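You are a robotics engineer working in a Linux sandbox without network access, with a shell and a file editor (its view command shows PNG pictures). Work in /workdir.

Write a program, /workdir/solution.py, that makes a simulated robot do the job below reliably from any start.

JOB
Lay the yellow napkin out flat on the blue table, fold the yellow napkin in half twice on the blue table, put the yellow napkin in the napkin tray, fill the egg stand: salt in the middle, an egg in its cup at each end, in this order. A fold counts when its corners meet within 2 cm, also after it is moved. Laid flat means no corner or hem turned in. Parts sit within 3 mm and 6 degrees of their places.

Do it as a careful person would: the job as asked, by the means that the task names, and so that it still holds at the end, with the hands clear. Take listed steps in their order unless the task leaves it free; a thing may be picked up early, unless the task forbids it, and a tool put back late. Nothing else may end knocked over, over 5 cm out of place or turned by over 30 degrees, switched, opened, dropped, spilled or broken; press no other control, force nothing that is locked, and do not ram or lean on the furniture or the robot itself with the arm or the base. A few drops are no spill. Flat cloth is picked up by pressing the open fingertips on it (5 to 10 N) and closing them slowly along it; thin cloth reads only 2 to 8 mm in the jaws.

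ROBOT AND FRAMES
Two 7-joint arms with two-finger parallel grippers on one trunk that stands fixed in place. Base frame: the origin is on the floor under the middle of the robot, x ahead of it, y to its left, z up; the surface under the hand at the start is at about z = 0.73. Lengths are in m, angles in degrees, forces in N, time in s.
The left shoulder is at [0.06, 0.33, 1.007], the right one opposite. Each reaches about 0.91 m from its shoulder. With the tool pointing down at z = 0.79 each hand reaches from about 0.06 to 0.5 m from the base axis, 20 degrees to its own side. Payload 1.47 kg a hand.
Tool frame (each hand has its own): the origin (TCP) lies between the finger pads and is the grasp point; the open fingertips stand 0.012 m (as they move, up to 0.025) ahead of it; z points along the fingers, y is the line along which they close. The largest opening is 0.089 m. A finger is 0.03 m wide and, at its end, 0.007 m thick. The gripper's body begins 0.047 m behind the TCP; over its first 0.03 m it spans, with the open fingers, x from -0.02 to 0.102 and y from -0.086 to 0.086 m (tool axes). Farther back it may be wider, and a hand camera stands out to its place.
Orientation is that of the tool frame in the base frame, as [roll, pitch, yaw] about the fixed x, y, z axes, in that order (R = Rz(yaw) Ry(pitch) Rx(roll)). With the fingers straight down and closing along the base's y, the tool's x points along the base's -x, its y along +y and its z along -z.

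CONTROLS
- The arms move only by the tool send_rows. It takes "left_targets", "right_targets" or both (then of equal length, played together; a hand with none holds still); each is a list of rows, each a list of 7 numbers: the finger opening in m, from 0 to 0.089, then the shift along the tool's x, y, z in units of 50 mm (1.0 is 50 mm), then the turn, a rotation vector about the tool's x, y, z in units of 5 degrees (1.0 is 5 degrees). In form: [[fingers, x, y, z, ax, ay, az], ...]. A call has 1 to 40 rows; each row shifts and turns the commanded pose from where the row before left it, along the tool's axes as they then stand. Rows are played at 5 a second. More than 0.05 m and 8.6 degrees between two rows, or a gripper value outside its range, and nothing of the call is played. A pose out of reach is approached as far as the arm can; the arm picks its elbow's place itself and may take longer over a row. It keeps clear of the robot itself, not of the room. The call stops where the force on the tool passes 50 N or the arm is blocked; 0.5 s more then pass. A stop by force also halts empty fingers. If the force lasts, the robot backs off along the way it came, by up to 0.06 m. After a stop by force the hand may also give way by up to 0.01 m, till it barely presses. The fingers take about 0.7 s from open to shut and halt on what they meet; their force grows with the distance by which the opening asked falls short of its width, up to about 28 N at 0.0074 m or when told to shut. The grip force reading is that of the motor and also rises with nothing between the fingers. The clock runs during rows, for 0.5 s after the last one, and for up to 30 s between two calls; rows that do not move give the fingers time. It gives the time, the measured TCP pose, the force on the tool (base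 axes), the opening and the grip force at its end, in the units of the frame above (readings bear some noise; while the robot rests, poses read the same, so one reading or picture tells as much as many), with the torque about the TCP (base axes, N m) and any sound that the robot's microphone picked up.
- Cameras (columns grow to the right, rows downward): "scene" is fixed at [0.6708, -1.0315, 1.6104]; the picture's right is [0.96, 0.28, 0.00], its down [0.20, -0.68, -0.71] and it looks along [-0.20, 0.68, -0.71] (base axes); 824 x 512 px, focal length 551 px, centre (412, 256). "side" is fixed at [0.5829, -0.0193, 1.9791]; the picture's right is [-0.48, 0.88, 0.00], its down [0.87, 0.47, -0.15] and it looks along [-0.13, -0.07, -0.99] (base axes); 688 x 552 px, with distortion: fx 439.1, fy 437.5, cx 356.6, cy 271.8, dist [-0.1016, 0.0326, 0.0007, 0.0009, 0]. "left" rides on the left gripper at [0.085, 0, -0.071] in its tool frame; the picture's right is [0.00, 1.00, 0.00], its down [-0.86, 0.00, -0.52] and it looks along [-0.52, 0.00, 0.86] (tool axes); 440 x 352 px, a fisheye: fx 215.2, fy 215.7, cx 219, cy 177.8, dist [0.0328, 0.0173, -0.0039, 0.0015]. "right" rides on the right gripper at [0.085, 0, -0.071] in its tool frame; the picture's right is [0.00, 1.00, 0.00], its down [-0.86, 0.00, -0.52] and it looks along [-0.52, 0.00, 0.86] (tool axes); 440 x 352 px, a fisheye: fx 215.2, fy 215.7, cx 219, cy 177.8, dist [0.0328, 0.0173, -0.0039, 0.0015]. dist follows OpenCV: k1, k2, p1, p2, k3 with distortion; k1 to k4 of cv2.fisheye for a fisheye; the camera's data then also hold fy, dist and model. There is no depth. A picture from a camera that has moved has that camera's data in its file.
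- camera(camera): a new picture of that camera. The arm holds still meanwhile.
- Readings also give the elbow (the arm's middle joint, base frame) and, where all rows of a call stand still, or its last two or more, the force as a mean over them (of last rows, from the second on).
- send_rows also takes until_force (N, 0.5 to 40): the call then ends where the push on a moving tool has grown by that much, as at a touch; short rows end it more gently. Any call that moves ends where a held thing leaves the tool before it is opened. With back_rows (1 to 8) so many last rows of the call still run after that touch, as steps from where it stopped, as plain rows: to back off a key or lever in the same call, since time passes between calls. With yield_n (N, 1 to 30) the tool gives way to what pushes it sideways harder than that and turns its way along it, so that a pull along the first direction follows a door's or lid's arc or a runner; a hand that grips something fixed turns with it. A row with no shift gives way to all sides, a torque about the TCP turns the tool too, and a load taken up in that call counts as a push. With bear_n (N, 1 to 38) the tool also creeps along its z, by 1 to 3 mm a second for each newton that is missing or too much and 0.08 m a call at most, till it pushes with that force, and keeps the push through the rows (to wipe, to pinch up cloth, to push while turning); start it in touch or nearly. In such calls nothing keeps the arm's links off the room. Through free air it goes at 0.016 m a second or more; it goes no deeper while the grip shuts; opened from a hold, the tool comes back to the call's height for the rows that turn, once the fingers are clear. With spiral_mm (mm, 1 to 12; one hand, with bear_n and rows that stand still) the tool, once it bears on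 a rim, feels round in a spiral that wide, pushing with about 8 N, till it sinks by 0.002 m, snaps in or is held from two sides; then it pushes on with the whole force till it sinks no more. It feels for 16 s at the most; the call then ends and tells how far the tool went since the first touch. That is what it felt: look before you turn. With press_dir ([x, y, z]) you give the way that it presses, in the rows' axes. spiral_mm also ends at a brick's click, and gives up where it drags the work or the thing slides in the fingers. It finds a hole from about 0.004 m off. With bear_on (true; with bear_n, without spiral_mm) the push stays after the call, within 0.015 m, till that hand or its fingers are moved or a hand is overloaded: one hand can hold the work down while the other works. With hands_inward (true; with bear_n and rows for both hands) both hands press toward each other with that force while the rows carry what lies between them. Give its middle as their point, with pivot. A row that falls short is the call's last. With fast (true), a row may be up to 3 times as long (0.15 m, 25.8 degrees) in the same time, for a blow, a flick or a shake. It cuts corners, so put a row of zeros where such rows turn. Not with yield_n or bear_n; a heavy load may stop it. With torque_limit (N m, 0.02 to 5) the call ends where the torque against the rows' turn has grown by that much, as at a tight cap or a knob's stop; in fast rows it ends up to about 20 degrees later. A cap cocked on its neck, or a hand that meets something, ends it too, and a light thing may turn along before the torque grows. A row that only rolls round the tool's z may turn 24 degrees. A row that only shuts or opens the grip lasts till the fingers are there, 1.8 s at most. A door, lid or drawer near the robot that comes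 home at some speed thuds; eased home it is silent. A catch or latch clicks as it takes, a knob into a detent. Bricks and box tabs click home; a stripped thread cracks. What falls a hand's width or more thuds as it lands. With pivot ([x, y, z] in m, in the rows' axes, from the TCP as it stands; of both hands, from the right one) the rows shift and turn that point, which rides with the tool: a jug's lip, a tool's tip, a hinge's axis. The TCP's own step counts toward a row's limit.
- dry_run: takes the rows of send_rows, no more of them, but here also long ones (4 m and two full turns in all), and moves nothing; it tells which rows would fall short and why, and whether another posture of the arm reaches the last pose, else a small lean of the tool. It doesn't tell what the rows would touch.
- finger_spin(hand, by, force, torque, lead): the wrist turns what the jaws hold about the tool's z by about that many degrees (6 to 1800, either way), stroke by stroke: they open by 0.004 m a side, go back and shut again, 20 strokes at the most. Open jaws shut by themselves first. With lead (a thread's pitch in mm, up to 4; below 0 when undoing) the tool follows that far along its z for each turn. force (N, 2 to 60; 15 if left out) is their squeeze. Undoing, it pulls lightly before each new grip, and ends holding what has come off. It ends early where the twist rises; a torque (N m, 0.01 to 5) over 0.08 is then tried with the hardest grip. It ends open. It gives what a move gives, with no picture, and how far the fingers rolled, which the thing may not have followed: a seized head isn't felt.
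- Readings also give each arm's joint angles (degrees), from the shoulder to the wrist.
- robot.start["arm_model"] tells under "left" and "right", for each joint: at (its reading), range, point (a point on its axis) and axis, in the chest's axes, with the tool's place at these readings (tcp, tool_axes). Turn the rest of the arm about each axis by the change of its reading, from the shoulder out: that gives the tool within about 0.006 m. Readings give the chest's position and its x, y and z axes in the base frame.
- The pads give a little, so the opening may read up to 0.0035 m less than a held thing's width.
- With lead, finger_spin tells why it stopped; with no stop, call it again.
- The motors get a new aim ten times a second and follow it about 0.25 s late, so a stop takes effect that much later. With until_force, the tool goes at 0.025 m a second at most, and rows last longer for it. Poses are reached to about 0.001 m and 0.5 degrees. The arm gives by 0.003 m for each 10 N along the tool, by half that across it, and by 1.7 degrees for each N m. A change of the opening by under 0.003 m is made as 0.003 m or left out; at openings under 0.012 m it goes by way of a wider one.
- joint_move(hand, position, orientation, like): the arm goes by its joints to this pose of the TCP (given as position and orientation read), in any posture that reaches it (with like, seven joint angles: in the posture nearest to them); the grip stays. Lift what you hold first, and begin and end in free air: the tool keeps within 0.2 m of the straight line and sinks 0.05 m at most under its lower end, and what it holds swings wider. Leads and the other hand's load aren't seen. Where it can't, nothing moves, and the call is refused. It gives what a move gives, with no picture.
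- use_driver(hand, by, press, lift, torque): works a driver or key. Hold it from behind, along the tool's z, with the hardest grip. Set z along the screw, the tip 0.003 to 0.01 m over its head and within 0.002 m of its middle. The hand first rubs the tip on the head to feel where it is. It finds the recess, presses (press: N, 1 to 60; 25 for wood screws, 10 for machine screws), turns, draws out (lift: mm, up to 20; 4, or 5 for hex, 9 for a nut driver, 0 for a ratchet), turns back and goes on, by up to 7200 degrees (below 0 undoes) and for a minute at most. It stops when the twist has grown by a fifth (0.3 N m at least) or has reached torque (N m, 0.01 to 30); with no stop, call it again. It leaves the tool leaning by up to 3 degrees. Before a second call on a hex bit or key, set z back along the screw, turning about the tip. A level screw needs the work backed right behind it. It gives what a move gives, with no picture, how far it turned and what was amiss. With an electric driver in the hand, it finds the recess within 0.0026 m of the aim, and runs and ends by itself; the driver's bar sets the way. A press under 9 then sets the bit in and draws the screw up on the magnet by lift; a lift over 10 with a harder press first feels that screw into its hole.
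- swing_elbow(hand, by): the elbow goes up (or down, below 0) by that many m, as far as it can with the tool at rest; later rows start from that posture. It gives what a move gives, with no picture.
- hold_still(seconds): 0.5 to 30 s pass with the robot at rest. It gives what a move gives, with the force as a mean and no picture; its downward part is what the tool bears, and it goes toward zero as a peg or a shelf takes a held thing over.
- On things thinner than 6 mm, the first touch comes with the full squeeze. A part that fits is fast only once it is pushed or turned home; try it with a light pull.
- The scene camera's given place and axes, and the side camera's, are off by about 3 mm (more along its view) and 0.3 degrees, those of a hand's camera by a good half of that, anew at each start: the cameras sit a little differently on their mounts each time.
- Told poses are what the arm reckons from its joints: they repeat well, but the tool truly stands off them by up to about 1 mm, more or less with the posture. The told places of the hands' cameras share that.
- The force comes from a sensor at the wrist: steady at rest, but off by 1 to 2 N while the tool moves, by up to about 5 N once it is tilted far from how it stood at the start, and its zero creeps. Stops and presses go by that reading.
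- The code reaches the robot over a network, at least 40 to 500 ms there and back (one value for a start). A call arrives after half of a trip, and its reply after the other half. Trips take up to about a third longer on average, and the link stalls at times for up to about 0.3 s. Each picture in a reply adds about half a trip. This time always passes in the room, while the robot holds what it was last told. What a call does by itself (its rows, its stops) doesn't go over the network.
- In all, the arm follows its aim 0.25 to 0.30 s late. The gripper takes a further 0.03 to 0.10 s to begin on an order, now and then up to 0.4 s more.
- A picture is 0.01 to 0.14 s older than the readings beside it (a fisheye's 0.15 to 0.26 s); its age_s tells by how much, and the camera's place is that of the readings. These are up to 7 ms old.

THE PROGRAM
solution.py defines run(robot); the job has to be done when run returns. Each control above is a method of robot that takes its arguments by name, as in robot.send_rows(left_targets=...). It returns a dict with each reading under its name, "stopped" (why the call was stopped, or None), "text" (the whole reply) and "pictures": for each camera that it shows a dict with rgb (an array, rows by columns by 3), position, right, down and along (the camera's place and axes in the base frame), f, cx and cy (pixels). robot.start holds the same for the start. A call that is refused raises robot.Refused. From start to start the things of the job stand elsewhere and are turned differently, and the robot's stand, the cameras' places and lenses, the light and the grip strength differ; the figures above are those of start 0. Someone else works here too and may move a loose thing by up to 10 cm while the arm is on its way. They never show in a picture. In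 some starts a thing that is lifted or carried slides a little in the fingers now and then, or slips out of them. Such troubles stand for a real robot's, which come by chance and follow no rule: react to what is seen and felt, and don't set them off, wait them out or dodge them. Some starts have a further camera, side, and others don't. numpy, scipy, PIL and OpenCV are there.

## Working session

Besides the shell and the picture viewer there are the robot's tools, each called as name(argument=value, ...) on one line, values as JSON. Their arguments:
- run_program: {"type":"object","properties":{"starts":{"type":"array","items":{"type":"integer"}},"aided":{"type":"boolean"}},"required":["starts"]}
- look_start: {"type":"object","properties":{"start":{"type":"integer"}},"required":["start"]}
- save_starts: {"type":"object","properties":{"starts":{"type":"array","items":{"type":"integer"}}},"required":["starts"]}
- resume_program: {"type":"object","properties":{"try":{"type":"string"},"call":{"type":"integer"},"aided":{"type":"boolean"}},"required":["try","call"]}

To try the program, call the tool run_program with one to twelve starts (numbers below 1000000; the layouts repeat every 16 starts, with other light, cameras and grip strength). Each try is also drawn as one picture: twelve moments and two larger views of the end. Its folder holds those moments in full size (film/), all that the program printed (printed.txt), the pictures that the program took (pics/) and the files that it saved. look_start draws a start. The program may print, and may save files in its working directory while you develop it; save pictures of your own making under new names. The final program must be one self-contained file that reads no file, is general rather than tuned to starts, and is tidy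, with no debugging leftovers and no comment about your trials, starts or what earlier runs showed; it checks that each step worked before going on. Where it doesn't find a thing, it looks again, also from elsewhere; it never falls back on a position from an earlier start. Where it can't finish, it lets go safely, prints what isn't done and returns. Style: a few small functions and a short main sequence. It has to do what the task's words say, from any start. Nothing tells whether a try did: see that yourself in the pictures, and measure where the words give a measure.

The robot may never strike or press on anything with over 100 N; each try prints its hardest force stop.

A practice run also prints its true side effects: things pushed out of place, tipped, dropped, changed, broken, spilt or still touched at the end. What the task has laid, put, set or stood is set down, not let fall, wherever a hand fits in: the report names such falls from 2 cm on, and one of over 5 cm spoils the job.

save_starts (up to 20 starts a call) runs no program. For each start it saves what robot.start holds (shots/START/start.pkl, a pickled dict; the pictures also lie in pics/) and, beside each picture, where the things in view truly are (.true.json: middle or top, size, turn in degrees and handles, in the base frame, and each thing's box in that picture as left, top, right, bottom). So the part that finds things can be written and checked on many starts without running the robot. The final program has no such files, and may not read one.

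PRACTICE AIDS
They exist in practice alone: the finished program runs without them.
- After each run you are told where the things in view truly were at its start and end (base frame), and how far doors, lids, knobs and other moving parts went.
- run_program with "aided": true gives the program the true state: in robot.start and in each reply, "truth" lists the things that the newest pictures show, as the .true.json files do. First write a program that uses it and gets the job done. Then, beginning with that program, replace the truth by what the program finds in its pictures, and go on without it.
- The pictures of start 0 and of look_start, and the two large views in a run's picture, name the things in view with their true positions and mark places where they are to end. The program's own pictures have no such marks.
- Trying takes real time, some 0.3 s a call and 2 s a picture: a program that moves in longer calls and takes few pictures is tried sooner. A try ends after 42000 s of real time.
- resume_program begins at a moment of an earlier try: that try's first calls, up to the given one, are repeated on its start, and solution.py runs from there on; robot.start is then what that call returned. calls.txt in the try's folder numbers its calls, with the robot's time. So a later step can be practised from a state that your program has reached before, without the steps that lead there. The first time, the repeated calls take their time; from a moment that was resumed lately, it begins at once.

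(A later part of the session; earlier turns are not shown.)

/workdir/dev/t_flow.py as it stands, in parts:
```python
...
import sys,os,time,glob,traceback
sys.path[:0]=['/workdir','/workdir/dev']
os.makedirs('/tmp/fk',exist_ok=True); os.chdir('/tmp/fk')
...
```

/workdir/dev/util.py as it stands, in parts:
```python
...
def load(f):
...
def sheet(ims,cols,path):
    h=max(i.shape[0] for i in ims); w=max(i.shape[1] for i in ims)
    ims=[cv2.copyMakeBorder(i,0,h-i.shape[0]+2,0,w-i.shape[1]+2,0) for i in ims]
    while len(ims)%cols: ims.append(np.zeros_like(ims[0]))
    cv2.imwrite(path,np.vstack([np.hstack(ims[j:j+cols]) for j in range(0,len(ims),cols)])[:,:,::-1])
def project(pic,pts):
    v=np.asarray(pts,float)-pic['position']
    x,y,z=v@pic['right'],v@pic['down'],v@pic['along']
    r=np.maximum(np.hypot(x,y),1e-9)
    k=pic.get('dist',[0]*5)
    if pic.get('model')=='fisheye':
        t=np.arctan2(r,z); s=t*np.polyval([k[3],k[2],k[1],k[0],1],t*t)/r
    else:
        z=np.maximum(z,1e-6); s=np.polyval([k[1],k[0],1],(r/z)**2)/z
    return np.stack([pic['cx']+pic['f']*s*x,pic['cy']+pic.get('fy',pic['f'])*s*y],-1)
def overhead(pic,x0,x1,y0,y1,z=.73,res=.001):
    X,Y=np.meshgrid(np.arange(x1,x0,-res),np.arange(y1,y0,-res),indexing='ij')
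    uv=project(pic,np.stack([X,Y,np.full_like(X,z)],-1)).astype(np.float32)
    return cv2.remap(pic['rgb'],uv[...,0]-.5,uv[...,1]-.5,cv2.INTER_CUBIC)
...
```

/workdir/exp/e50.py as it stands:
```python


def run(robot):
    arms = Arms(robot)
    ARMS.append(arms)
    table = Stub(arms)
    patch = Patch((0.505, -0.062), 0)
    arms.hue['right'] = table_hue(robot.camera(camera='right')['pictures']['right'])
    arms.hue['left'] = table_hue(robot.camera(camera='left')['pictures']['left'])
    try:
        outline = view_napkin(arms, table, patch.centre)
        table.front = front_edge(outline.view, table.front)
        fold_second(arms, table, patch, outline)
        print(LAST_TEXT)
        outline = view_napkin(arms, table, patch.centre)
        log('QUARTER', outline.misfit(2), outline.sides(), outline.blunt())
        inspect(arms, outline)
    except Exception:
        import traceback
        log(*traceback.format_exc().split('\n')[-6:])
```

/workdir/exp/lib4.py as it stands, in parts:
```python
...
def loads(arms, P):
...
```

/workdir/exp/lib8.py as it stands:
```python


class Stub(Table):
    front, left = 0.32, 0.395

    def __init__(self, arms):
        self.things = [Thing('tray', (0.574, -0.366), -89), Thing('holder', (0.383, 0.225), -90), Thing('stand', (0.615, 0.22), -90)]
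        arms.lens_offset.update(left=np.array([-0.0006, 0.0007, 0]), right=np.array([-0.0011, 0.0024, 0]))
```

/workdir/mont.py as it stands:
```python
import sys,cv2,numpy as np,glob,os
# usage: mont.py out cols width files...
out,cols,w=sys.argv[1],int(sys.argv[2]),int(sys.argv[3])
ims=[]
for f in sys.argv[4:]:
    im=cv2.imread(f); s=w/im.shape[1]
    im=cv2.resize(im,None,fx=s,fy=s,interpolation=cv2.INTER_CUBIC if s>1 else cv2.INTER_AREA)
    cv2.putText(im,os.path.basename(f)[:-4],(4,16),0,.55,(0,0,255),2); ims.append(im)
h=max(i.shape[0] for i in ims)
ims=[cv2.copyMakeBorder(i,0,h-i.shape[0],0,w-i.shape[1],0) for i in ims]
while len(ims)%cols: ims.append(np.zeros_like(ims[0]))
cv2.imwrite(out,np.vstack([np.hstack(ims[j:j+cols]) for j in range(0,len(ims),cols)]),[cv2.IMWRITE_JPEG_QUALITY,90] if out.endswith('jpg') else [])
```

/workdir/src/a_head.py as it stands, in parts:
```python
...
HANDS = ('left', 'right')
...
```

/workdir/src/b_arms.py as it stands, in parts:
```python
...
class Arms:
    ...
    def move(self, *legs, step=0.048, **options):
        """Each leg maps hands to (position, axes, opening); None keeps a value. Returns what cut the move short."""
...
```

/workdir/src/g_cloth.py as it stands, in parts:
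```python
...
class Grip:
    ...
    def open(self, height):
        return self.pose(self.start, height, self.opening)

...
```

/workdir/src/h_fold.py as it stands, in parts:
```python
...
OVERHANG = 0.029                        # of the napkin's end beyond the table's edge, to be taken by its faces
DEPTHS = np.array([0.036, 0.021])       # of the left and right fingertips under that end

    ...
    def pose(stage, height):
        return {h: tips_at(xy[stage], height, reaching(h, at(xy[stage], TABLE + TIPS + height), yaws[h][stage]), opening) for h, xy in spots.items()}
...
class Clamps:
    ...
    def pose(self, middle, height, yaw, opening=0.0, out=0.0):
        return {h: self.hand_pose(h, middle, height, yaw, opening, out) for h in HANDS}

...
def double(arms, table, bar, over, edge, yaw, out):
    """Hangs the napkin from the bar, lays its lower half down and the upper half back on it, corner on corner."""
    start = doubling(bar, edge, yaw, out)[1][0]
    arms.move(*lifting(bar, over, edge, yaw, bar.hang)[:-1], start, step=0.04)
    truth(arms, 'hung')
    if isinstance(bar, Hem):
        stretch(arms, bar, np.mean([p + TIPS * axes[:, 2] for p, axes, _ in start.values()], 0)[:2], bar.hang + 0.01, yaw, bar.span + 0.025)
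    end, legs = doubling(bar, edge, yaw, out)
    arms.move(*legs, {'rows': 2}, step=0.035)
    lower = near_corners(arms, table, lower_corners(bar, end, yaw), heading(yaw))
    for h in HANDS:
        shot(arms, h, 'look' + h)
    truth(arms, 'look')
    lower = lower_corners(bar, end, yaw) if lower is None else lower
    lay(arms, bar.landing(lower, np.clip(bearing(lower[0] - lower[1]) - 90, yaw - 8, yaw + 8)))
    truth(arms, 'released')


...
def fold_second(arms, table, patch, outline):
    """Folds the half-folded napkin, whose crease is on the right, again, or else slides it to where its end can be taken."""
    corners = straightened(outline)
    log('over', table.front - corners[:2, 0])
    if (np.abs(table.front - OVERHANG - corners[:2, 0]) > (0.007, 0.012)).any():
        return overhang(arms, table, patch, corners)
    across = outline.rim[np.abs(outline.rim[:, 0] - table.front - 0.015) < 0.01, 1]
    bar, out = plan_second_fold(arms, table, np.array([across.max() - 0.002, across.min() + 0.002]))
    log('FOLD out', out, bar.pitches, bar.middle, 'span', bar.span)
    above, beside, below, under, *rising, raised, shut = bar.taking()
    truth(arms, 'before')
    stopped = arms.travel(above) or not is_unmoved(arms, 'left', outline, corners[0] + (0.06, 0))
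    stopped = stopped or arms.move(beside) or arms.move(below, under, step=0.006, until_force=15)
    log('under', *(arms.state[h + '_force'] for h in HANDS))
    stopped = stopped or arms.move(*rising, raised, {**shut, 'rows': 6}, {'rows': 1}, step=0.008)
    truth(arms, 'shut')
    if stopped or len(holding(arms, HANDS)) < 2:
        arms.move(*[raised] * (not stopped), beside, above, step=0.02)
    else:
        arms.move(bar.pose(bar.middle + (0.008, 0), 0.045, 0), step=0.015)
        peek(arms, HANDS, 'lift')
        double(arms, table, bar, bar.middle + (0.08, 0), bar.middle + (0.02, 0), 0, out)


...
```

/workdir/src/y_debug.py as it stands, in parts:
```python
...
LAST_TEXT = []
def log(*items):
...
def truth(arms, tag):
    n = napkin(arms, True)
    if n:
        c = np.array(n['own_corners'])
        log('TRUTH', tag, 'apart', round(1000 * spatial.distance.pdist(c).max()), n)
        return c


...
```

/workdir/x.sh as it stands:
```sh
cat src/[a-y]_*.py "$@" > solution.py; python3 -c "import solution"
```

```bash
cd /workdir; grep -v "joints\|quad" runs/050_start89/log.txt | cut -c1-230; ls runs/050_start89; python3 mont.py v/m.jpg 3 500 runs/050_start89/peek* runs/050_start89/shot* runs/050_start89/close* runs/050_start89/nap_*
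```

```text
 200.5 view 1 0.481 [0.339, 0.155, 0.328, 0.161] [7.0, 2.0, 2.0, 7.0] own=[[0.295, 0.018, 0.721], [0.31, 0.011, 0.73], [0.625, 0.007, 0.746], [0.622, 0.005, 0.742]] top=0.748 open=0.5
 200.5 over [0.0251, 0.0243]
 200.5 FOLD out 0.045 {'left': 48, 'right': 55} [0.3005, -0.07] span 0.076
 200.5 TRUTH before apart 331 own=[[0.295, 0.018, 0.721], [0.31, 0.011, 0.73], [0.625, 0.007, 0.746], [0.622, 0.005, 0.742]] top=0.748 open=0.5
 203.3 unmoved 0.974
 209.8 under [0.2, -0.8, -0.4] [0.1, 0.0, 0.0]
 213.8 TRUTH shut apart 316 own=[[0.31, 0.005, 0.77], [0.325, 0.006, 0.755], [0.625, 0.007, 0.746], [0.622, 0.005, 0.742]] top=0.77 open=0.49
 219.0 TRUTH hung apart 343 own=[[0.302, 0.008, 1.077], [0.303, 0.007, 1.056], [0.323, -0.017, 0.736], [0.29, -0.011, 0.745]] top=1.082 open=0.08
 224.9 corners [0.3765, 0.012] [0.3735, -0.152] expected [[0.3505, 0.009], [0.3505, -0.134]]
 224.9 TRUTH look apart 114 own=[[0.441, 0.006, 0.83], [0.454, 0.003, 0.812], [0.384, 0.012, 0.731], [0.386, 0.007, 0.733]] top=0.83 open=0.26
 227.4 tips [[0.3838, -0.0194, 0.7468], [0.3834, -0.0923, 0.7466]] [0.0019, 0.0019]
 227.4 forces [-0.4, -13.2, -0.4] [0.9, 12.1, 0.0] [-0.09, 0.03, -0.07] [0.2, 0.03, 0.02] [-0.001, -0.0021, 0.0007] [-0.0001, 0.0008, 0.0005]
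 228.6 opened [0.0032, 0.0085, -0.0016] [0.001, -0.0048, -0.0002] [0.2, -1.2, -0.1] [0.3, 0.0, -0.2]
 230.7 TRUTH released apart 19 own=[[0.384, 0.029, 0.733], [0.399, 0.023, 0.732], [0.384, 0.013, 0.731], [0.386, 0.01, 0.732]] top=0.75 open=0.27
 233.1 view 5 0.269 [0.163, 0.17, 0.175, 0.183] [7.0, 11.0, 3.0, 5.0] own=[[0.384, 0.029, 0.733], [0.399, 0.023, 0.732], [0.384, 0.013, 0.731], [0.386, 0.01, 0.732]] top=0.75 open=0.27
 233.1 QUARTER 0.015 [0.1633, 0.17, 0.1749, 0.183] [0.0066, 0.0109, 0.0033, 0.0055]
 236.2 TRUTH close apart 19 own=[[0.384, 0.029, 0.733], [0.399, 0.023, 0.732], [0.384, 0.013, 0.731], [0.386, 0.01, 0.732]] top=0.75 open=0.27
calls.txt
close_06.png
film
film.png
log.txt
nap_01.png
nap_05.png
peek_02_lift.png
pics
printed.txt
shot_03_lookleft.png
shot_04_lookright.png
solution.py
```

View /workdir/v/m.jpg

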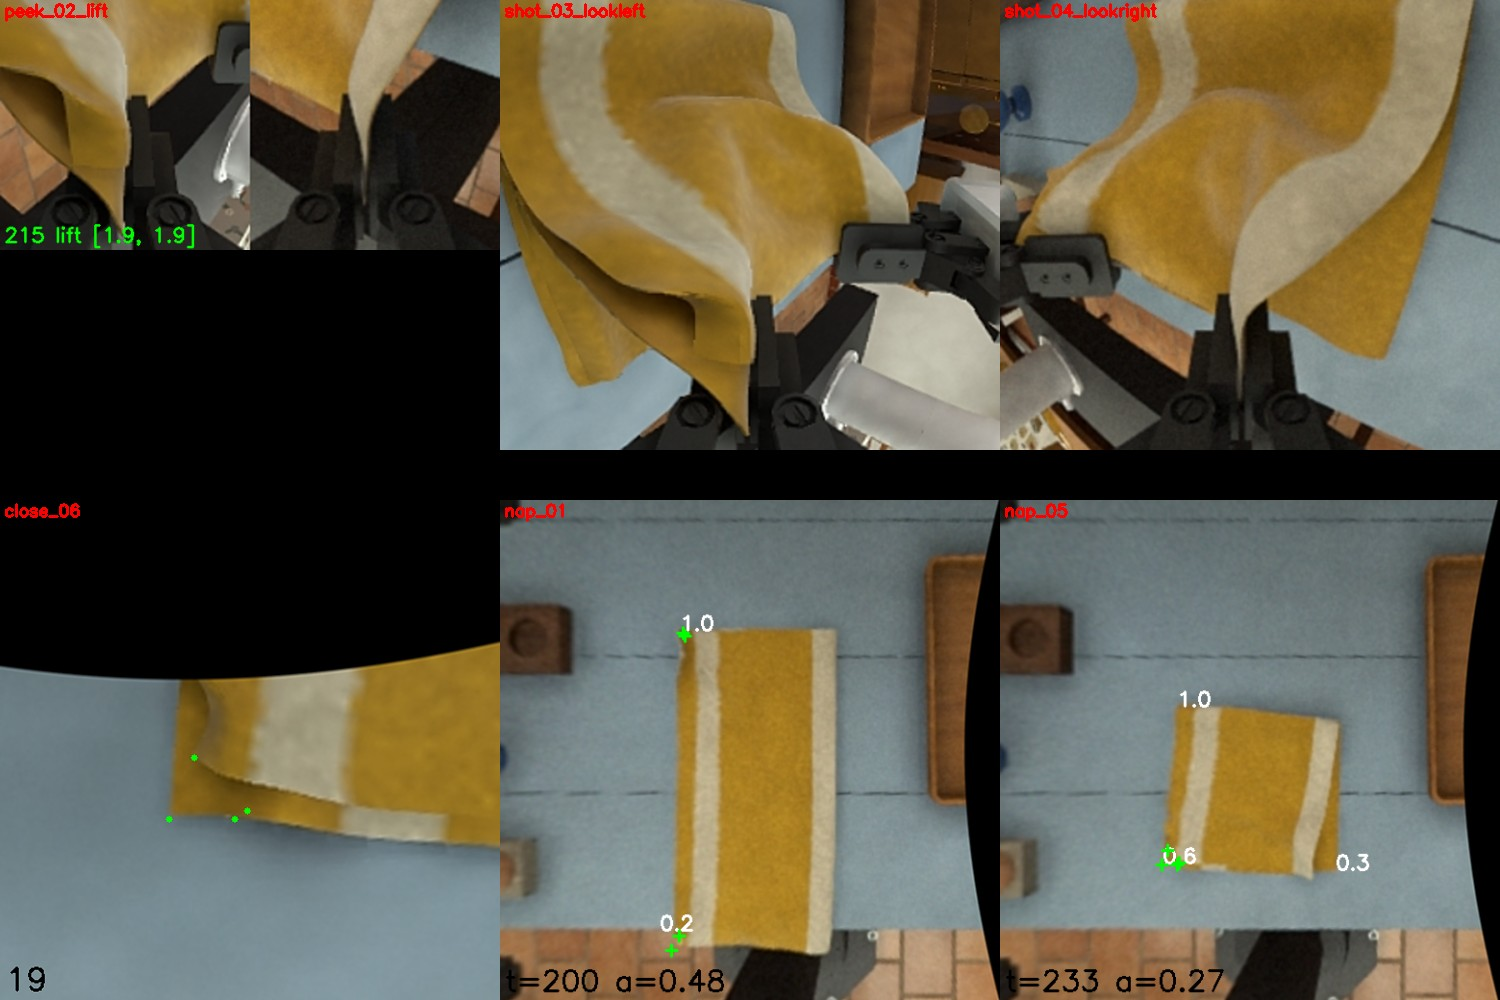

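```bash
cd /workdir; python3 - <<'E'
def sub(p,a,b,n=1):
    s=open(p).read(); assert s.count(a)>=1,(p,a); assert n!=1 or s.count(a)==1,(p,a,s.count(a)); open(p,'w').write(s.replace(a,b))
p='src/h_fold.py'
sub(p,"        arms.move(bar.pose(bar.middle + (0.008, 0), 0.045, 0), step=0.015)\n","        bar.span -= SAG\n        arms.move(bar.pose(bar.middle + (0.008, 0), 0.045, 0), step=0.015)\n        log('lift', *(arms.state[h + '_force'] for h in HANDS))\n")
sub(p,"DEPTHS = np","SAG = 0.008                             # slack that keeps the hands from pulling against each other\nDEPTHS = np")
sub(p,"    truth(arms, 'hung')\n","    truth(arms, 'hung')\n    log('hung', *(arms.state[h + '_force'] for h in HANDS))\n")
sub(p,"    truth(arms, 'shut')\n","    truth(arms, 'shut')\n    log('shut', *(arms.state[h + '_force'] for h in HANDS))\n")
sub('exp/e50.py',"        print(LAST_TEXT)\n","")
E
sh x.sh exp/lib8.py exp/e50.py
```

```text
(no output)
```

resume_program(try="048_start89", call=122, aided=true)

```text
start 89: the program ran to its end; ended at 239 s after 35 calls; force stops 0; side effects: none; picture: runs/051_start89/film.png
truly, at the start (base frame, m): yellow napkin middle [0.486, -0.138, 0.75], its own corners [[0.554, -0.137, 0.731], [0.532, -0.216, 0.733], [0.44, -0.202, 0.731], [0.505, -0.026, 0.731]], 22% lying open; blue table top [0.601, -0.115, 0.73], turned -90.0 degrees; tray top [0.574, -0.366, 0.736], turned -89.0 degrees; egg cup middle [0.488, 0.297, 0.753], turned 72.0 degrees; boiled egg middle [0.393, 0.354, 0.758], turned -148.0 degrees; egg cup middle [0.494, 0.21, 0.753], turned -99.0 degrees; boiled egg middle [0.383, 0.188, 0.762], turned -90.0 degrees; salt shaker middle [0.476, 0.026, 0.76], turned 126.0 degrees; pulp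 egg holder middle [0.383, 0.225, 0.74], turned -90.0 degrees; egg stand middle [0.615, 0.22, 0.74], turned -90.0 degrees; napkin tray middle [0.574, -0.366, 0.744], turned -89.0 degrees
truly, at the end (base frame, m): yellow napkin middle [0.46, -0.061, 0.734], its own corners [[0.391, 0.036, 0.737], [0.407, 0.031, 0.732], [0.391, 0.016, 0.731], [0.389, 0.011, 0.735]], 27% lying open; blue table top [0.601, -0.115, 0.73], turned -90.0 degrees; tray top [0.574, -0.366, 0.736], turned -89.0 degrees; egg cup middle [0.488, 0.297, 0.753], turned 72.0 degrees; boiled egg middle [0.393, 0.354, 0.758], turned -148.0 degrees; egg cup middle [0.494, 0.21, 0.753], turned -99.0 degrees; boiled egg middle [0.383, 0.188, 0.762], turned -90.0 degrees; salt shaker middle [0.54, 0.337, 0.76], turned 66.0 degrees; pulp egg holder middle [0.383, 0.225, 0.74], turned -90.0 degrees; napkin tray middle [0.574, -0.366, 0.744], turned -89.0 degrees; egg stand middle [0.615, 0.22, 0.74], turned -90.0 degrees
```

```bash
cd /workdir; grep -v "joints\|quad\|view" runs/051_start89/log.txt | cut -c1-200;  python3 mont.py v/m.jpg 4 380 runs/051_start89/shot* runs/051_start89/close* runs/051_start89/nap_05*
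```

```text
 200.5 over [0.0248, 0.0244]
 200.5 FOLD out 0.045 {'left': 48, 'right': 55} [0.3005, -0.07] span 0.076
 200.5 TRUTH before apart 331 own=[[0.295, 0.018, 0.721], [0.31, 0.011, 0.73], [0.625, 0.007, 0.746], [0.622, 0.005, 0.742]] top=0.748 open=0.5
 203.4 unmoved 0.974
 209.6 under [0.1, -0.9, -0.4] [0.3, 0.1, -0.2]
 213.7 TRUTH shut apart 315 own=[[0.311, 0.005, 0.769], [0.325, 0.006, 0.755], [0.625, 0.007, 0.746], [0.622, 0.005, 0.742]] top=0.771 open=0.49
 213.7 shut [-0.1, -5.1, 0.0] [0.4, 4.0, 0.0]
 215.1 lift [0.0, -3.8, -0.4] [0.4, 3.1, -0.4]
 219.0 TRUTH hung apart 340 own=[[0.303, 0.005, 1.077], [0.306, 0.005, 1.057], [0.318, -0.013, 0.738], [0.296, -0.017, 0.745]] top=1.084 open=0.07
 219.0 hung [0.1, -1.4, -0.5] [0.0, 0.1, 0.0]
 224.9 corners [0.379, 0.015] [0.3705, -0.149] expected [[0.3505, 0.005], [0.3505, -0.13]]
 224.9 TRUTH look apart 112 own=[[0.443, 0.003, 0.829], [0.456, 0.001, 0.811], [0.391, 0.016, 0.731], [0.39, 0.009, 0.735]] top=0.83 open=0.26
 227.4 tips [[0.3854, -0.014, 0.7461], [0.3825, -0.0822, 0.7463]] [0.0019, 0.0019]
 227.4 forces [0.2, -1.3, -0.4] [0.3, 0.1, 0.0] [0.07, 0.03, 0.0] [-0.02, 0.04, 0.02] [-0.001, 0.0005, 0.0001] [-0.0004, 0.0001, 0.0003]
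 228.7 opened [0.0011, -0.0002, 0.0005] [0.0007, 0.0001, -0.0007] [0.2, -1.2, -0.2] [0.2, -0.1, 0.0]
 230.9 TRUTH released apart 27 own=[[0.391, 0.036, 0.737], [0.407, 0.031, 0.732], [0.391, 0.016, 0.731], [0.389, 0.011, 0.735]] top=0.75 open=0.27
 233.3 QUARTER 0.019 [0.1663, 0.1696, 0.1751, 0.1865] [0.0134, 0.01, 0.0031, 0.005]
 236.4 TRUTH close apart 27 own=[[0.391, 0.036, 0.737], [0.407, 0.031, 0.732], [0.391, 0.016, 0.731], [0.389, 0.011, 0.735]] top=0.75 open=0.27
```

View /workdir/v/m.jpg

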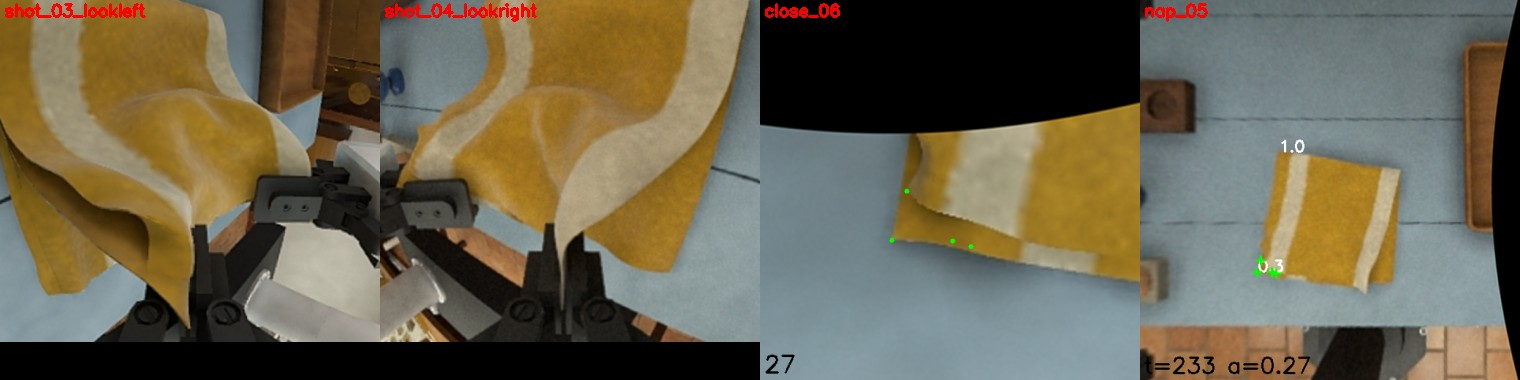

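```bash
cd /workdir; cat > dev/aim2.py <<'E'
"""fold 2: where the corners end against the left fingertip and the seen lower corner"""
import sys,re,json,numpy as np
def own(l): return np.array(json.loads(re.search(r'own=(\[\[.*?\]\])',l).group(1)))
for d in sys.argv[1:]:
    L=open(d+'/log.txt').read().split('\n')
    for i,l in enumerate(L):
        if 'FOLD out' in l and "'left'" in l:
            R=L[i:i+22]
            g=lambda k:next((x for x in R if k in x),None)
            if not g('TRUTH released') or not g('tips'): continue
            look,rel,bef=own(g('TRUTH look')),own(g('TRUTH released')),own(g('TRUTH before'))
            top=np.argsort(-look[:,2])[:2]; low=[k for k in range(4) if k not in top]
            tip=np.array(json.loads(re.search(r'tips (\[\[.*?\]\])',g('tips')).group(1)))[0]
            m=re.search(r'corners (\[.*?\]|None)',g(' corners ')).group(1); seen=np.array(json.loads(m)) if m!='None' else np.full(2,np.nan)
            mid=json.loads(re.search(r'(\[[^\[]*\]) span',l).group(1)); span=float(l.split()[-1])
            f=lambda v:str(np.round(1000*np.array(v)).astype(int).tolist()).replace(' ','')
            st=next((x for x in L[i:] if 'TRUTH in ' in x or 'TRUTH stowed' in x),'')
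            print(d[5:].replace('start',''),'pre',f(bef[top,:2]-(mid[0],mid[1]+span/2)),'top-tip',f(rel[top,:2]-tip[:2]),'z',f(rel[top,2]-.73),'low-seen',f(rel[low,:2]-seen),f(rel[low,2]-.73),'top-low',f(rel[top,:2].mean(0)-rel[low,:2].mean(0)),g('TRUTH released').split()[4],st.split()[4] if st else '','JUMP' if g('SHORT') else '')
E
python3 dev/aim2.py runs/04[5-8]_* runs/05* 2>&1 | cut -c1-200; python3 dev/tows.py runs/046* runs/047* runs/048* | cut -c1-200
```

```text
046_53 pre [[-9,42],[1,29]] top-tip [[6,48],[-1,34]] z [18,4] low-seen [[10,-4],[16,4]] [4,1] top-low [1,-1] 22 20 
048_80 pre [[1,44],[7,40]] top-tip [[0,39],[4,37]] z [12,15] low-seen [[4,0],[8,7]] [13,2] top-low [7,-7] 19 24 
048_81 pre [[-4,40],[4,43]] top-tip [[15,64],[14,63]] z [5,2] low-seen [[2,1],[13,7]] [8,1] top-low [19,16] 32 29 JUMP
048_82 pre [[5,42],[-3,39]] top-tip [[-6,35],[-11,27]] z [12,3] low-seen [[1,3],[-2,1]] [4,4] top-low [4,-14] 19 24 
048_83 pre [[-7,42],[11,33]] top-tip [[-9,35],[7,26]] z [3,5] low-seen [[13,9],[-3,4]] [2,6] top-low [6,-17] 28 34 
048_86 pre [[-4,40],[-13,35]] top-tip [[5,64],[13,61]] z [6,17] low-seen [[23,8],[-2,7]] [1,1] top-low [9,11] 31 31 JUMP
048_89 pre [[-6,50],[10,43]] top-tip [[-1,54],[10,51]] z [9,10] low-seen [[10,2],[11,-3]] [1,2] top-low [7,9] 18 13 JUMP
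048_91 pre [[6,42],[-4,43]] top-tip [[-3,37],[-1,43]] z [5,13] low-seen [[3,0],[6,-9]] [1,2] top-low [5,2] 15 14 
048_95 pre [[-3,44],[-4,42]] top-tip [[4,54],[5,53]] z [8,14] low-seen [[11,2],[3,-13]] [3,8] top-low [9,15] 26 23 JUMP
050_89 pre [[-6,50],[10,43]] top-tip [[0,48],[15,42]] z [3,2] low-seen [[8,1],[10,-2]] [1,2] top-low [7,15] 19  
051_89 pre [[-6,50],[10,43]] top-tip [[6,50],[22,45]] z [7,2] low-seen [[12,1],[10,-4]] [1,5] top-low [9,20] 27  
== 046_start53
released  22 top-low [ 0 -2] top pair [ -7 -15] low pair [-6 -8] z [ 3 17] [3 0] turn None
lifted    21 top-low [ 1 -2] top pair [ -7 -16] low pair [-5 -8] z [ 3 16] [3 0] turn 19
stowed    20 top-low [ 2 -5] top pair [-11 -14] low pair [ -4 -10] z [ 4 14] [5 0] turn 19
== 047_start53
released  18 top-low [-2 -2] top pair [ -3 -14] low pair [-8 -6] z [ 3 14] [3 0] turn None
== 048_start80
released  19 top-low [ 7 -8] top pair [-4  2] low pair [-4 -7] z [10 13] [11  0] turn None
lifted    19 top-low [ 7 -7] top pair [-5  1] low pair [-3 -6] z [ 9 13] [11  0] turn -9
stowed    24 top-low [  7 -12] top pair [-4  1] low pair [-4 -9] z [10 15] [12  0] turn -9
== 048_start81
released  32 top-low [19 16] top pair [1 1] low pair [-11  -6] z [4 1] [7 0] turn None
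lifted    32 top-low [18 17] top pair [0 0] low pair [-11  -6] z [4 0] [7 0] turn -31
stowed    29 top-low [19 11] top pair [ 1 -2] low pair [-12  -6] z [4 2] [7 0] turn -31
== 048_start82
released  19 top-low [  4 -14] top pair [-5 -8] low pair [2 2] z [0 9] [1 1] turn None
lifted    18 top-low [  0 -13] top pair [-5 -9] low pair [2 0] z [0 6] [2 1] turn 5
stowed    24 top-low [  0 -22] top pair [-14  -2] low pair [ 0 -1] z [0 6] [3 3] turn 5
== 048_start83
released  28 top-low [  6 -17] top pair [-16   9] low pair [15  5] z [1 3] [0 4] turn None
lifted    29 top-low [  5 -18] top pair [-16  10] low pair [14  4] z [2 4] [0 4] turn 19
stowed    34 top-low [ 13 -21] top pair [-17   8] low pair [6 8] z [0 1] [1 7] turn 19
== 048_start86
released  31 top-low [ 9 11] top pair [-8  3] low pair [24  1] z [ 5 16] [0 0] turn None
lifted    31 top-low [ 9 12] top pair [-9  2] low pair [22  4] z [ 6 15] [0 0] turn 38
stowed    31 top-low [15  5] top pair [-10   7] low pair [12  6] z [ 7 17] [1 0] turn 38
== 048_start89
released  18 top-low [7 9] top pair [-11   3] low pair [-1  5] z [8 9] [0 1] turn None
lifted    16 top-low [6 9] top pair [-10   4] low pair [0 5] z [3 6] [0 1] turn 38
stowed    13 top-low [6 5] top pair [-10   4] low pair [1 6] z [8 7] [0 2] turn 38
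== 048_start91
released  15 top-low [4 2] top pair [-2 -6] low pair [-3  9] z [ 4 12] [0 1] turn None
lifted    14 top-low [5 2] top pair [-3 -6] low pair [-2  9] z [ 4 11] [0 1] turn 47
stowed    14 top-low [ 5 -3] top pair [-4 -7] low pair [-1 14] z [1 7] [0 0] turn 47
== 048_start95
released  26 top-low [ 8 15] top pair [-1  1] low pair [ 8 15] z [ 5 11] [0 5] turn None
lifted    26 top-low [ 7 16] top pair [-1  1] low pair [ 9 14] z [ 6 12] [0 5] turn 0
stowed    23 top-low [7 5] top pair [-2  6] low pair [10 20] z [ 9 15] [0 8] turn 0
```

```bash
cd /workdir; cat dev/f1.py; python3 dev/f1.py runs/048* runs/040* | cut -c1-190
```

```text
"""fold 1 per corner: held corner before (vs vision), widths, landing vs tips; lower corner vs vision; result"""
import sys,re,ast,numpy as np
def own(l): return np.array(ast.literal_eval(re.search(r'own=(\[\[.*?\]\])',l).group(1)))*1000
def nums(l): return [float(x) for x in re.findall(r'-?\d+\.\d+(?:e-?\d+)?',l)][1:]
for d in sys.argv[1:]:
    L=open(d+'/log.txt').read().split('\n')
    r=next((i for i,l in enumerate(L) if 'TRUTH released' in l),None)
    if r is None: continue
    last=lambda key,end: max(i for i in range(end) if key in L[i])
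    b=last('TRUTH before',r); c0=last(' corners ',b); c1=last(' corners ',r); p=last(' pinch ',r); t=last(' tips ',r)
    if 'None' in L[c0]+L[c1]: continue
    v0=np.array(nums(L[c0])[:4]).reshape(2,2)*1000; v1=np.array(nums(L[c1])[:4]).reshape(2,2)*1000
    tips=np.array(nums(L[t])[:6]).reshape(2,3)*1000; w=np.array(nums(L[t])[6:8])*1000; pw=np.array(nums(L[p])[-4:])*1000
    B,R=own(L[b]),own(L[r]); held=[np.linalg.norm(B[:,:2]-v,axis=1).argmin() for v in v0]; rest=[k for k in range(4) if k not in held]
    for k,s in enumerate((1,-1)):
        def fr(q,v): 
            a=v[0]-v[1]; a=a/np.linalg.norm(a); return np.round([q[0]*a[1]-q[1]*a[0],s*(q[:2]@a)]).astype(int)
        low=min(rest,key=lambda j:np.linalg.norm(R[j,:2]-v1[k])); h=held[k]
        f=lambda a:'%4d%4d'%tuple(a)
        print(d[5:8],d[-2:],'LR'[k],'before',f(fr(B[h,:2]-v0[k],v0)),'z%3d'%(B[h,2]-730),'w %4.1f %4.1f %4.1f'%(pw[k],pw[2+k],w[k]),'| held-tips',f(fr(R[h,:2]-tips[k,:2],v1)),'z%3d'%(R[h,2]-730),'| low zb%3d'%(B[low,2]-730),f(fr(R[low,:2]-v1[k],v1)),'z%3d'%(R[low,2]-730),'| gap',f(fr(R[h]-R[low],v1)),'%3d'%np.linalg.norm(R[h]-R[low]))
048 80 L before    3   0 z  6 w  2.0  2.0  2.0 | held-tips  -20  17 z 15 | low zb 13   -5   2 z  1 | gap    4  -1  14
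048 80 R before   10 -13 z 17 w  2.0  2.0  2.0 | held-tips  -19   4 z 18 | low zb  1   -3  -3 z  7 | gap    3  -9  14
048 81 L before    8 -12 z  8 w  3.9  2.1  2.1 | held-tips  -16   3 z 16 | low zb 10    0   2 z  3 | gap    4 -12  18
048 81 R before    3  -2 z  1 w  2.1  2.1  2.1 | held-tips  -18  16 z  9 | low zb 14    0  -4 z  1 | gap    2   6  10
048 82 L before    0   2 z  1 w  1.5  1.5  1.5 | held-tips  -17  23 z  9 | low zb  2   -1   5 z  8 | gap    2   0   2
048 82 R before    0  -4 z  1 w  1.9  1.9  1.9 | held-tips  -20  12 z  7 | low zb 16    3   2 z  1 | gap   -2  -9  11
048 83 L before    1   0 z  1 w  2.0  2.0  2.0 | held-tips  -24  19 z  2 | low zb 13   -6  -1 z  1 | gap    1   3   3
048 83 R before    2  -2 z  1 w  2.0  2.0  2.0 | held-tips  -16   8 z  3 | low zb  6   -7   7 z  6 | gap    9 -17  19
048 85 L before    5   5 z 16 w  1.9  1.9  1.9 | held-tips  -10  18 z 21 | low zb  1   -3   1 z  6 | gap   13  -8  21
048 85 R before    4  -2 z  8 w  8.1  8.4  8.4 | held-tips  -19  13 z 12 | low zb  1    0  -3 z  7 | gap    0  -9  10
048 86 L before    0   1 z  0 w  4.3  2.0  2.0 | held-tips  -20  17 z  2 | low zb  1   -2  -2 z  1 | gap    1  -7   7
048 86 R before   -2   9 z 16 w  5.1  2.0  2.0 | held-tips  -15  33 z 11 | low zb  2    3  -1 z  7 | gap    2   8   9
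048 89 L before    1   1 z  4 w  4.8  1.9  1.9 | held-tips  -17  14 z 19 | low zb  1    5  -6 z 13 | gap   -3   3   7
048 89 R before    0  -3 z  1 w  7.7  1.9  1.9 | held-tips  -19   4 z  5 | low zb  1   -5   1 z  9 | gap    5 -15  16
048 90 L before    4  -7 z 14 w  3.5  1.9  1.9 | held-tips  -28   4 z 22 | low zb 12   -4   0 z  1 | gap   -4 -14  25
048 90 R before   -1   7 z  4 w  8.3  1.9  1.9 | held-tips  -36   8 z  1 | low zb  1   -1   6 z  1 | gap  -17 -16  22
048 91 L before    1   3 z  2 w  1.6  1.6  1.6 | held-tips  -28  17 z 12 | low zb  1    0  -1 z  8 | gap  -10   3  11
048 91 R before    1   0 z  1 w  3.6  2.3  2.3 | held-tips  -15  19 z 11 | low zb 21   -1   3 z  1 | gap    5   1  11
048 94 L before   12  -8 z  7 w  1.6  1.6  1.6 | held-tips   -5  -2 z 15 | low zb  6   -6   2 z  5 | gap   20 -21  30
048 94 R before    0   3 z  1 w  1.6  1.6  1.6 | held-tips  -18   8 z  9 | low zb 12    2  -1 z  1 | gap   -1  -7  10
048 95 L before    1  -1 z  2 w  1.6  1.6  1.6 | held-tips  -29   4 z  9 | low zb  7    2   9 z  1 | gap  -13 -19  24
048 95 R before   -1  -2 z 11 w  1.6  1.6  1.6 | held-tips  -16  14 z 12 | low zb  1    1   3 z  2 | gap    2  -1  10
040 64 L before    2   1 z  1 w  2.4  2.4  2.4 | held-tips  -20   0 z  5 | low zb  8   -8  -4 z  1 | gap    6 -14  15
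040 64 R before   -1  -8 z  4 w  2.4  2.4  2.4 | held-tips  -17   1 z 10 | low zb  2   -2   0 z  8 | gap    3 -17  17
040 65 L before    0   3 z  1 w  2.1  2.1  2.1 | held-tips  -17  17 z 18 | low zb  3   -2   2 z 14 | gap    3   1   5
040 65 R before    7 -11 z  9 w  7.6  1.5  1.5 | held-tips  -20   7 z 13 | low zb 11   -8   4 z  1 | gap    7 -11  17
040 66 L before    1  -4 z  1 w  1.9  1.9  1.9 | held-tips  -30  10 z  1 | low zb  9   -2   0 z  1 | gap   -9  -5  10
040 66 R before    5  -5 z  1 w  1.9  1.9  1.9 | held-tips  -13   9 z  2 | low zb 14    2   1 z  1 | gap    3  -6   6
040 67 L before    1   3 z  4 w  2.0  2.0  2.0 | held-tips  -17  22 z  5 | low zb  1   -2   0 z  3 | gap    4   1   4
040 67 R before    0  -1 z 13 w  2.0  2.0  2.0 | held-tips  -30  17 z 15 | low zb  1   -5   0 z  7 | gap   -7  -5  11
040 68 L before   -1   0 z  1 w  1.9  1.9  1.9 | held-tips  -15  16 z  2 | low zb  3    4   0 z  1 | gap    0   2   2
040 68 R before    1  -1 z  1 w  8.0  1.6  1.6 | held-tips  -28  16 z  2 | low zb  8    2   2 z  1 | gap  -11  -1  11
040 69 L before    7  -4 z 13 w  7.6  1.5  1.5 | held-tips  -18  10 z 21 | low zb  1   -4   1 z  2 | gap    5 -15  24
040 69 R before   -3  -3 z 12 w  1.9  1.9  1.9 | held-tips  -19  25 z  3 | low zb  1  -10   0 z  1 | gap   10   1  10
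040 70 L before    1   3 z  1 w  4.0  2.0  2.0 | held-tips  -15  19 z  4 | low zb  1    0   8 z  1 | gap    4  -2   5
040 70 R before    0   1 z  1 w  2.0  2.0  2.0 | held-tips  -19  18 z  1 | low zb  1   -1  -1 z  1 | gap    1   5   5
040 73 L before   -4  -5 z  1 w  2.0  2.0  2.0 | held-tips  -21  15 z  2 | low zb 22   -3   2 z  1 | gap    1  -5   5
040 73 R before   -2   0 z 12 w  2.0  2.0  2.0 | held-tips  -26  21 z 16 | low zb 12    3  -2 z  1 | gap  -10   5  19
040 74 L before    2  -1 z  1 w  8.8  8.8  8.8 | held-tips  -19  20 z  1 | low zb  1    1   5 z  1 | gap   -2  -1   2
040 74 R before    0   0 z  1 w  2.4  2.4  2.4 | held-tips  -18  14 z  2 | low zb 13    0  -1 z  1 | gap    1   0   1
040 75 L before    0   2 z  1 w  2.8  2.4  2.4 | held-tips  -19  20 z  3 | low zb  1   -3   6 z  1 | gap    3   1   3
040 75 R before    2  -3 z  1 w  3.2  2.0  2.0 | held-tips  -21  13 z  1 | low zb 10    0   2 z  1 | gap   -2  -3   3
040 78 L before    0  -2 z  1 w  7.7  1.7  1.7 | held-tips  -19   0 z  3 | low zb  6   -5   3 z  6 | gap    4 -18  18
040 78 R before    3  -2 z 11 w  7.2  7.2  7.2 | held-tips  -14  11 z 16 | low zb  4    0  -8 z  8 | gap    5   4  10
040 79 L before   -2   2 z  2 w  1.9  1.9  1.9 | held-tips  -16  19 z  3 | low zb 14   -4   4 z  1 | gap    7   2   7
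040 79 R before    2   1 z  1 w  2.3  2.3  2.3 | held-tips  -19  18 z  4 | low zb 17    2  -1 z  1 | gap   -1   6   6
```

```bash
cd /workdir; python3 dev/f1.py runs/037* 2>&1 | cut -c1-130; grep -h "FOLD" runs/037*/log.txt | cut -c1-130 | head -24; grep -n "inset" bak/037/*.py bak/037/src/*.py 2>/dev/null | head -8 | cut -c1-220; ls runs/048_start95 | head -30
```

```text
037 48 L before   -1   2 z 11 w  2.4  2.4  2.4 | held-tips  -21  16 z 17 | low zb 13   -6  -1 z  1 | gap    4   3  16
037 48 R before    0   1 z 10 w  8.4  8.0  8.4 | held-tips  -16  15 z  9 | low zb  3   -1  12 z  2 | gap    4  -9  12
037 49 L before    4  -2 z 14 w  2.7  2.3  2.3 | held-tips  -12   6 z 17 | low zb 14   -9  -1 z  1 | gap   16  -4  22
037 49 R before   -4  -1 z  5 w  2.3  2.1  2.1 | held-tips  -26   3 z 14 | low zb 13    0   3 z  1 | gap   -7 -11  18
037 50 L before   -2  -6 z  1 w  2.1  2.1  2.1 | held-tips  -43  16 z  5 | low zb  1  -28  -3 z  4 | gap   -3  -2   3
037 50 R before   -1  -6 z  1 w  8.4  2.1  2.1 | held-tips  -13   9 z  1 | low zb  6    3   0 z  1 | gap   -5 -10  11
037 51 L before    0  -1 z  1 w  5.1  1.9  1.9 | held-tips   -6  14 z  3 | low zb 15  -10  -5 z  1 | gap   14   5  15
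037 51 R before    1  -4 z  5 w  6.7  1.9  1.9 | held-tips  -16   3 z 13 | low zb  2  -13   2 z  1 | gap    8 -12  18
037 52 L before   -1  -1 z  1 w  2.1  2.1  2.1 | held-tips  -17  14 z  5 | low zb 10    0   2 z  1 | gap    2   0   4
037 52 R before   -3  -1 z  1 w  2.1  2.1  2.1 | held-tips  -21  12 z  9 | low zb 15   -2   3 z  1 | gap    0  -2   8
037 53 L before    0   0 z  1 w  8.6  1.6  1.6 | held-tips  -26  -2 z 18 | low zb  8    0   3 z  3 | gap   -6 -11  19
037 53 R before    0   0 z  6 w  2.0  2.0  2.0 | held-tips  -20  10 z  7 | low zb  9    2   3 z  1 | gap   -3   1   6
037 54 L before   -1   0 z  3 w  3.6  3.6  1.6 | held-tips  -20   6 z  2 | low zb  6   -3  -3 z  1 | gap    2  -7   7
037 54 R before    9  -7 z 10 w  1.2  1.2  1.2 | held-tips  -12  15 z 10 | low zb  1    4  -3 z 12 | gap    3   1   3
037 55 L before    5 -11 z  8 w  2.1  2.1  2.1 | held-tips  -21  -1 z  5 | low zb  2   -9   3 z  1 | gap    7 -11  13
037 55 R before    1  -2 z  1 w  9.1  8.1  8.1 | held-tips  -18   6 z  1 | low zb 11    3  -4 z  1 | gap   -2   3   3
037 57 L before    1   0 z  4 w  2.0  2.0  2.0 | held-tips   -7  15 z  2 | low zb 12   -4   3 z  1 | gap    8   0   8
037 57 R before   -1  -1 z  3 w  2.0  2.0  2.0 | held-tips   -8  13 z  2 | low zb 22  -11   5 z  1 | gap   14  -4  14
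037 58 L before    2  -3 z 10 w  8.7  1.6  1.6 | held-tips  -18  -1 z 17 | low zb  4   -3   1 z  7 | gap   -5 -12  16
037 58 R before    1   0 z  2 w  2.1  2.1  2.1 | held-tips  -11   8 z  5 | low zb 14    1  -1 z  1 | gap   -1  -1   4
 217.0 FOLD {'height': 0.018, 'lean': 0, 'inset': 0.015, 'bite': 0.034} inset 0.015 out 0.040 lane [0.274, -0.19] 0 span 0.293
 268.1 FOLD {'height': 0.018, 'lean': 0, 'inset': 0.015, 'bite': 0.034} inset 0.015 out 0.040 lane [0.274, -0.19] 0 span 0.130
 190.9 FOLD {'height': 0.018, 'lean': 0, 'inset': 0.009, 'bite': 0.046} inset 0.009 out 0.040 lane [0.364, -0.14] 0 span 0.310
 233.9 FOLD {'height': 0.018, 'lean': 0, 'inset': 0.009, 'bite': 0.046} inset 0.009 out 0.040 lane [0.364, -0.14] 0 span 0.138
 261.6 FOLD {'height': 0.005, 'lean': 40, 'inset': 0.009, 'bite': 0.046} inset 0.022 out 0.040 lane [0.32, -0.067] 0 span 0.284
 320.5 FOLD {'height': 0.005, 'lean': 40, 'inset': 0.009, 'bite': 0.046} inset 0.009 out 0.040 lane [0.32, -0.067] 0 span 0.136
 184.5 FOLD {'height': 0.005, 'lean': 0, 'inset': 0.015, 'bite': 0.034} inset 0.015 out 0.040 lane [0.32, -0.178] 0 span 0.302
 224.7 FOLD {'height': 0.005, 'lean': 0, 'inset': 0.015, 'bite': 0.034} inset 0.015 out 0.040 lane [0.32, -0.178] 0 span 0.134
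 179.4 FOLD {'height': 0.018, 'lean': 40, 'inset': 0.015, 'bite': 0.034} inset 0.015 out 0.040 lane [0.414, -0.104] 0 span 0.299
 227.2 FOLD {'height': 0.018, 'lean': 40, 'inset': 0.015, 'bite': 0.034} inset 0.015 out 0.040 lane [0.414, -0.104] 0 span 0.119
 200.1 FOLD {'height': 0.018, 'lean': 0, 'inset': 0.009, 'bite': 0.046} inset 0.009 out 0.040 lane [0.274, -0.027] 0 span 0.313
 244.9 FOLD {'height': 0.018, 'lean': 0, 'inset': 0.009, 'bite': 0.046} inset 0.009 out 0.040 lane [0.274, -0.042] 0 span 0.133
 292.5 FOLD {'height': 0.018, 'lean': 0, 'inset': 0.015, 'bite': 0.034} inset 0.015 out 0.040 lane [0.366, -0.085] 4 span 0.302
 342.4 FOLD {'height': 0.018, 'lean': 0, 'inset': 0.015, 'bite': 0.034} inset 0.015 out 0.040 lane [0.366, -0.095] 0 span 0.132
 331.8 FOLD {'height': 0.018, 'lean': 0, 'inset': 0.009, 'bite': 0.046} inset 0.009 out 0.040 lane [0.366, -0.124] 0 span 0.312
 399.8 FOLD {'height': 0.018, 'lean': 0, 'inset': 0.009, 'bite': 0.046} inset 0.009 out 0.040 lane [0.366, -0.124] 0 span 0.136
 166.6 FOLD {'height': 0.005, 'lean': 0, 'inset': 0.015, 'bite': 0.046} inset 0.015 out 0.040 lane [0.32, -0.057] 4 span 0.296
 220.7 FOLD {'height': 0.005, 'lean': 0, 'inset': 0.015, 'bite': 0.046} inset 0.015 out 0.040 lane [0.32, -0.062] 0 span 0.124
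 171.4 FOLD {'height': 0.005, 'lean': 0, 'inset': 0.009, 'bite': 0.034} inset 0.009 out 0.040 lane [0.366, -0.18] 0 span 0.307
 188.4 FOLD {'height': 0.005, 'lean': 0, 'inset': 0.009, 'bite': 0.034} inset 0.009 out 0.040 lane [0.366, -0.18] 0 span 0.307
 253.5 FOLD {'height': 0.005, 'lean': 0, 'inset': 0.009, 'bite': 0.034} inset 0.009 out 0.040 lane [0.366, -0.18] 0 span 0.131
bak/037/g_cloth.py:8:TUNE = dict(height=0.005, lean=0, inset=0.015, bite=0.04)
bak/037/h_fold.py:56:def end_bars(table, corners, inset, bite):
bak/037/h_fold.py:59:    sites = [Site(0, xy + SIDE[h] * inset * along, normal(along), 1.0, 1.0) for h, xy in zip(HANDS, corners)]
bak/037/h_fold.py:74:    """The inset from the corners, and the distance in front of the table, with which the arms can make a fold."""
bak/037/h_fold.py:75:    for inset, out in itertools.product((TUNE['inset'], 0.022), (0.04, 0.02, -0.02)):
bak/037/h_fold.py:76:        for bar in end_bars(table, corners, inset, bite):
bak/037/h_fold.py:80:                return bar, inset, out
bak/037/h_fold.py:102:    bar, inset, out = plan
calls.txt
close_20.png
film
film.png
log.txt
nap_03.png
nap_04.png
nap_05.png
nap_06.png
nap_07.png
nap_08.png
nap_09.png
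nap_10.png
nap_13.png
nap_14.png
nap_15.png
nap_19.png
nap_21.png
nap_22.png
peek_16_lift.png
pics
printed.txt
shot_11_lookleft.png
shot_12_lookright.png
shot_17_lookleft.png
shot_18_lookright.png
solution.py
thing_01.png
thing_02.png
thing_23.png
```

```bash
cd /workdir; cat > dev/half.py <<'E'
"""close crops of both corner pairs after fold 1"""
import sys; sys.path[:0]=['/workdir','/workdir/dev']
from util import *; import re,ast
ims=[]
for d in sys.argv[1:]:
    L=open(d+'/log.txt').read().split('\n')
    r=next((i for i,l in enumerate(L) if 'TRUTH released' in l),None)
    if r is None: continue
    v=next(l for l in L[r:] if ' view ' in l); t=float(v.split()[0]); own=np.array(ast.literal_eval(re.search(r'own=(\[\[.*?\]\])',v).group(1)))
    calls=[l.split() for l in open(d+'/calls.txt') if 'camera' in l]
    n=[int(c[0]) for c in calls if abs(float(c[1])-t)<1.5 and glob.glob(d+'/pics/%03d_right.png'%int(c[0]))][-1]
    pic=load(d+'/pics/%03d_right.png'%n); own=own[np.argsort(-own[:,1])]
    for pair,s in ((own[:2],'L'),(own[2:],'R')):
        c=pair.mean(0); h=.04; im=np.ascontiguousarray(overhead(pic,c[0]-h+.015,c[0]+h+.015,c[1]-h,c[1]+h,.735,.0004))
        for q in pair:
            q=pic['position']+(q-pic['position'])*(.735-pic['position'][2])/(q[2]-pic['position'][2])
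            cv2.circle(im,(int((c[1]+h-q[1])/.0004),int((c[0]+h+.015-q[0])/.0004)),2,(255,0,0),-1)
        cv2.putText(im,'%s%s %d'%(d[-2:],s,1000*np.linalg.norm(pair[0]-pair[1])),(3,195),0,.6,(0,0,0),2); ims.append(im)
sheet(ims,8,'v/m.png')
E
python3 dev/half.py runs/048* runs/040_start6[4-9] runs/040_start78
```

```text
Traceback (most recent call last):
  File "/workdir/dev/half.py", line 11, in <module>
    n=[int(c[0]) for c in calls if abs(float(c[1])-t)<1.5 and glob.glob(d+'/pics/%03d_right.png'%int(c[0]))][-1]
      ~~~~~~~~~~~~~~~~~~~~~~~~~~~~~~~~~~~~~~~~~~~~~~~~~~~~~~~~~~~~~~~~~~~~~~~~~~~~~~~~~~~~~~~~~~~~~~~~~~~~~~^^^^
IndexError: list index out of range
```

View /workdir/v/m.png

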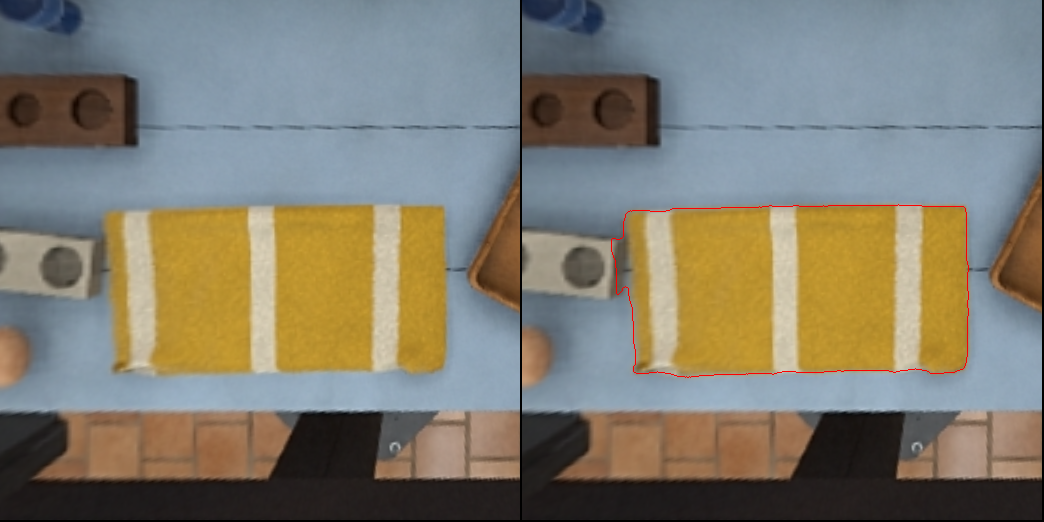

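```bash
cd /workdir; python3 - <<'E'
s=open('dev/half.py').read()
s=s.replace("""    n=[int(c[0]) for c in calls if abs(float(c[1])-t)<1.5 and glob.glob(d+'/pics/%03d_right.png'%int(c[0]))][-1]
""","""    n=[int(c[0])+k for c in calls for k in (0,1) if abs(float(c[1])-t)<1.5 and glob.glob(d+'/pics/%03d_right.png'%(int(c[0])+k))]
    if not n: print('none',d); continue
    n=n[-1]
""")
open('dev/half.py','w').write(s)
E
python3 dev/half.py runs/048* runs/040_start6[4-9] runs/040_start78
```

```text
none runs/048_start80
none runs/048_start85
none runs/048_start89
none runs/048_start90
none runs/048_start94
none runs/040_start65
none runs/040_start68
```

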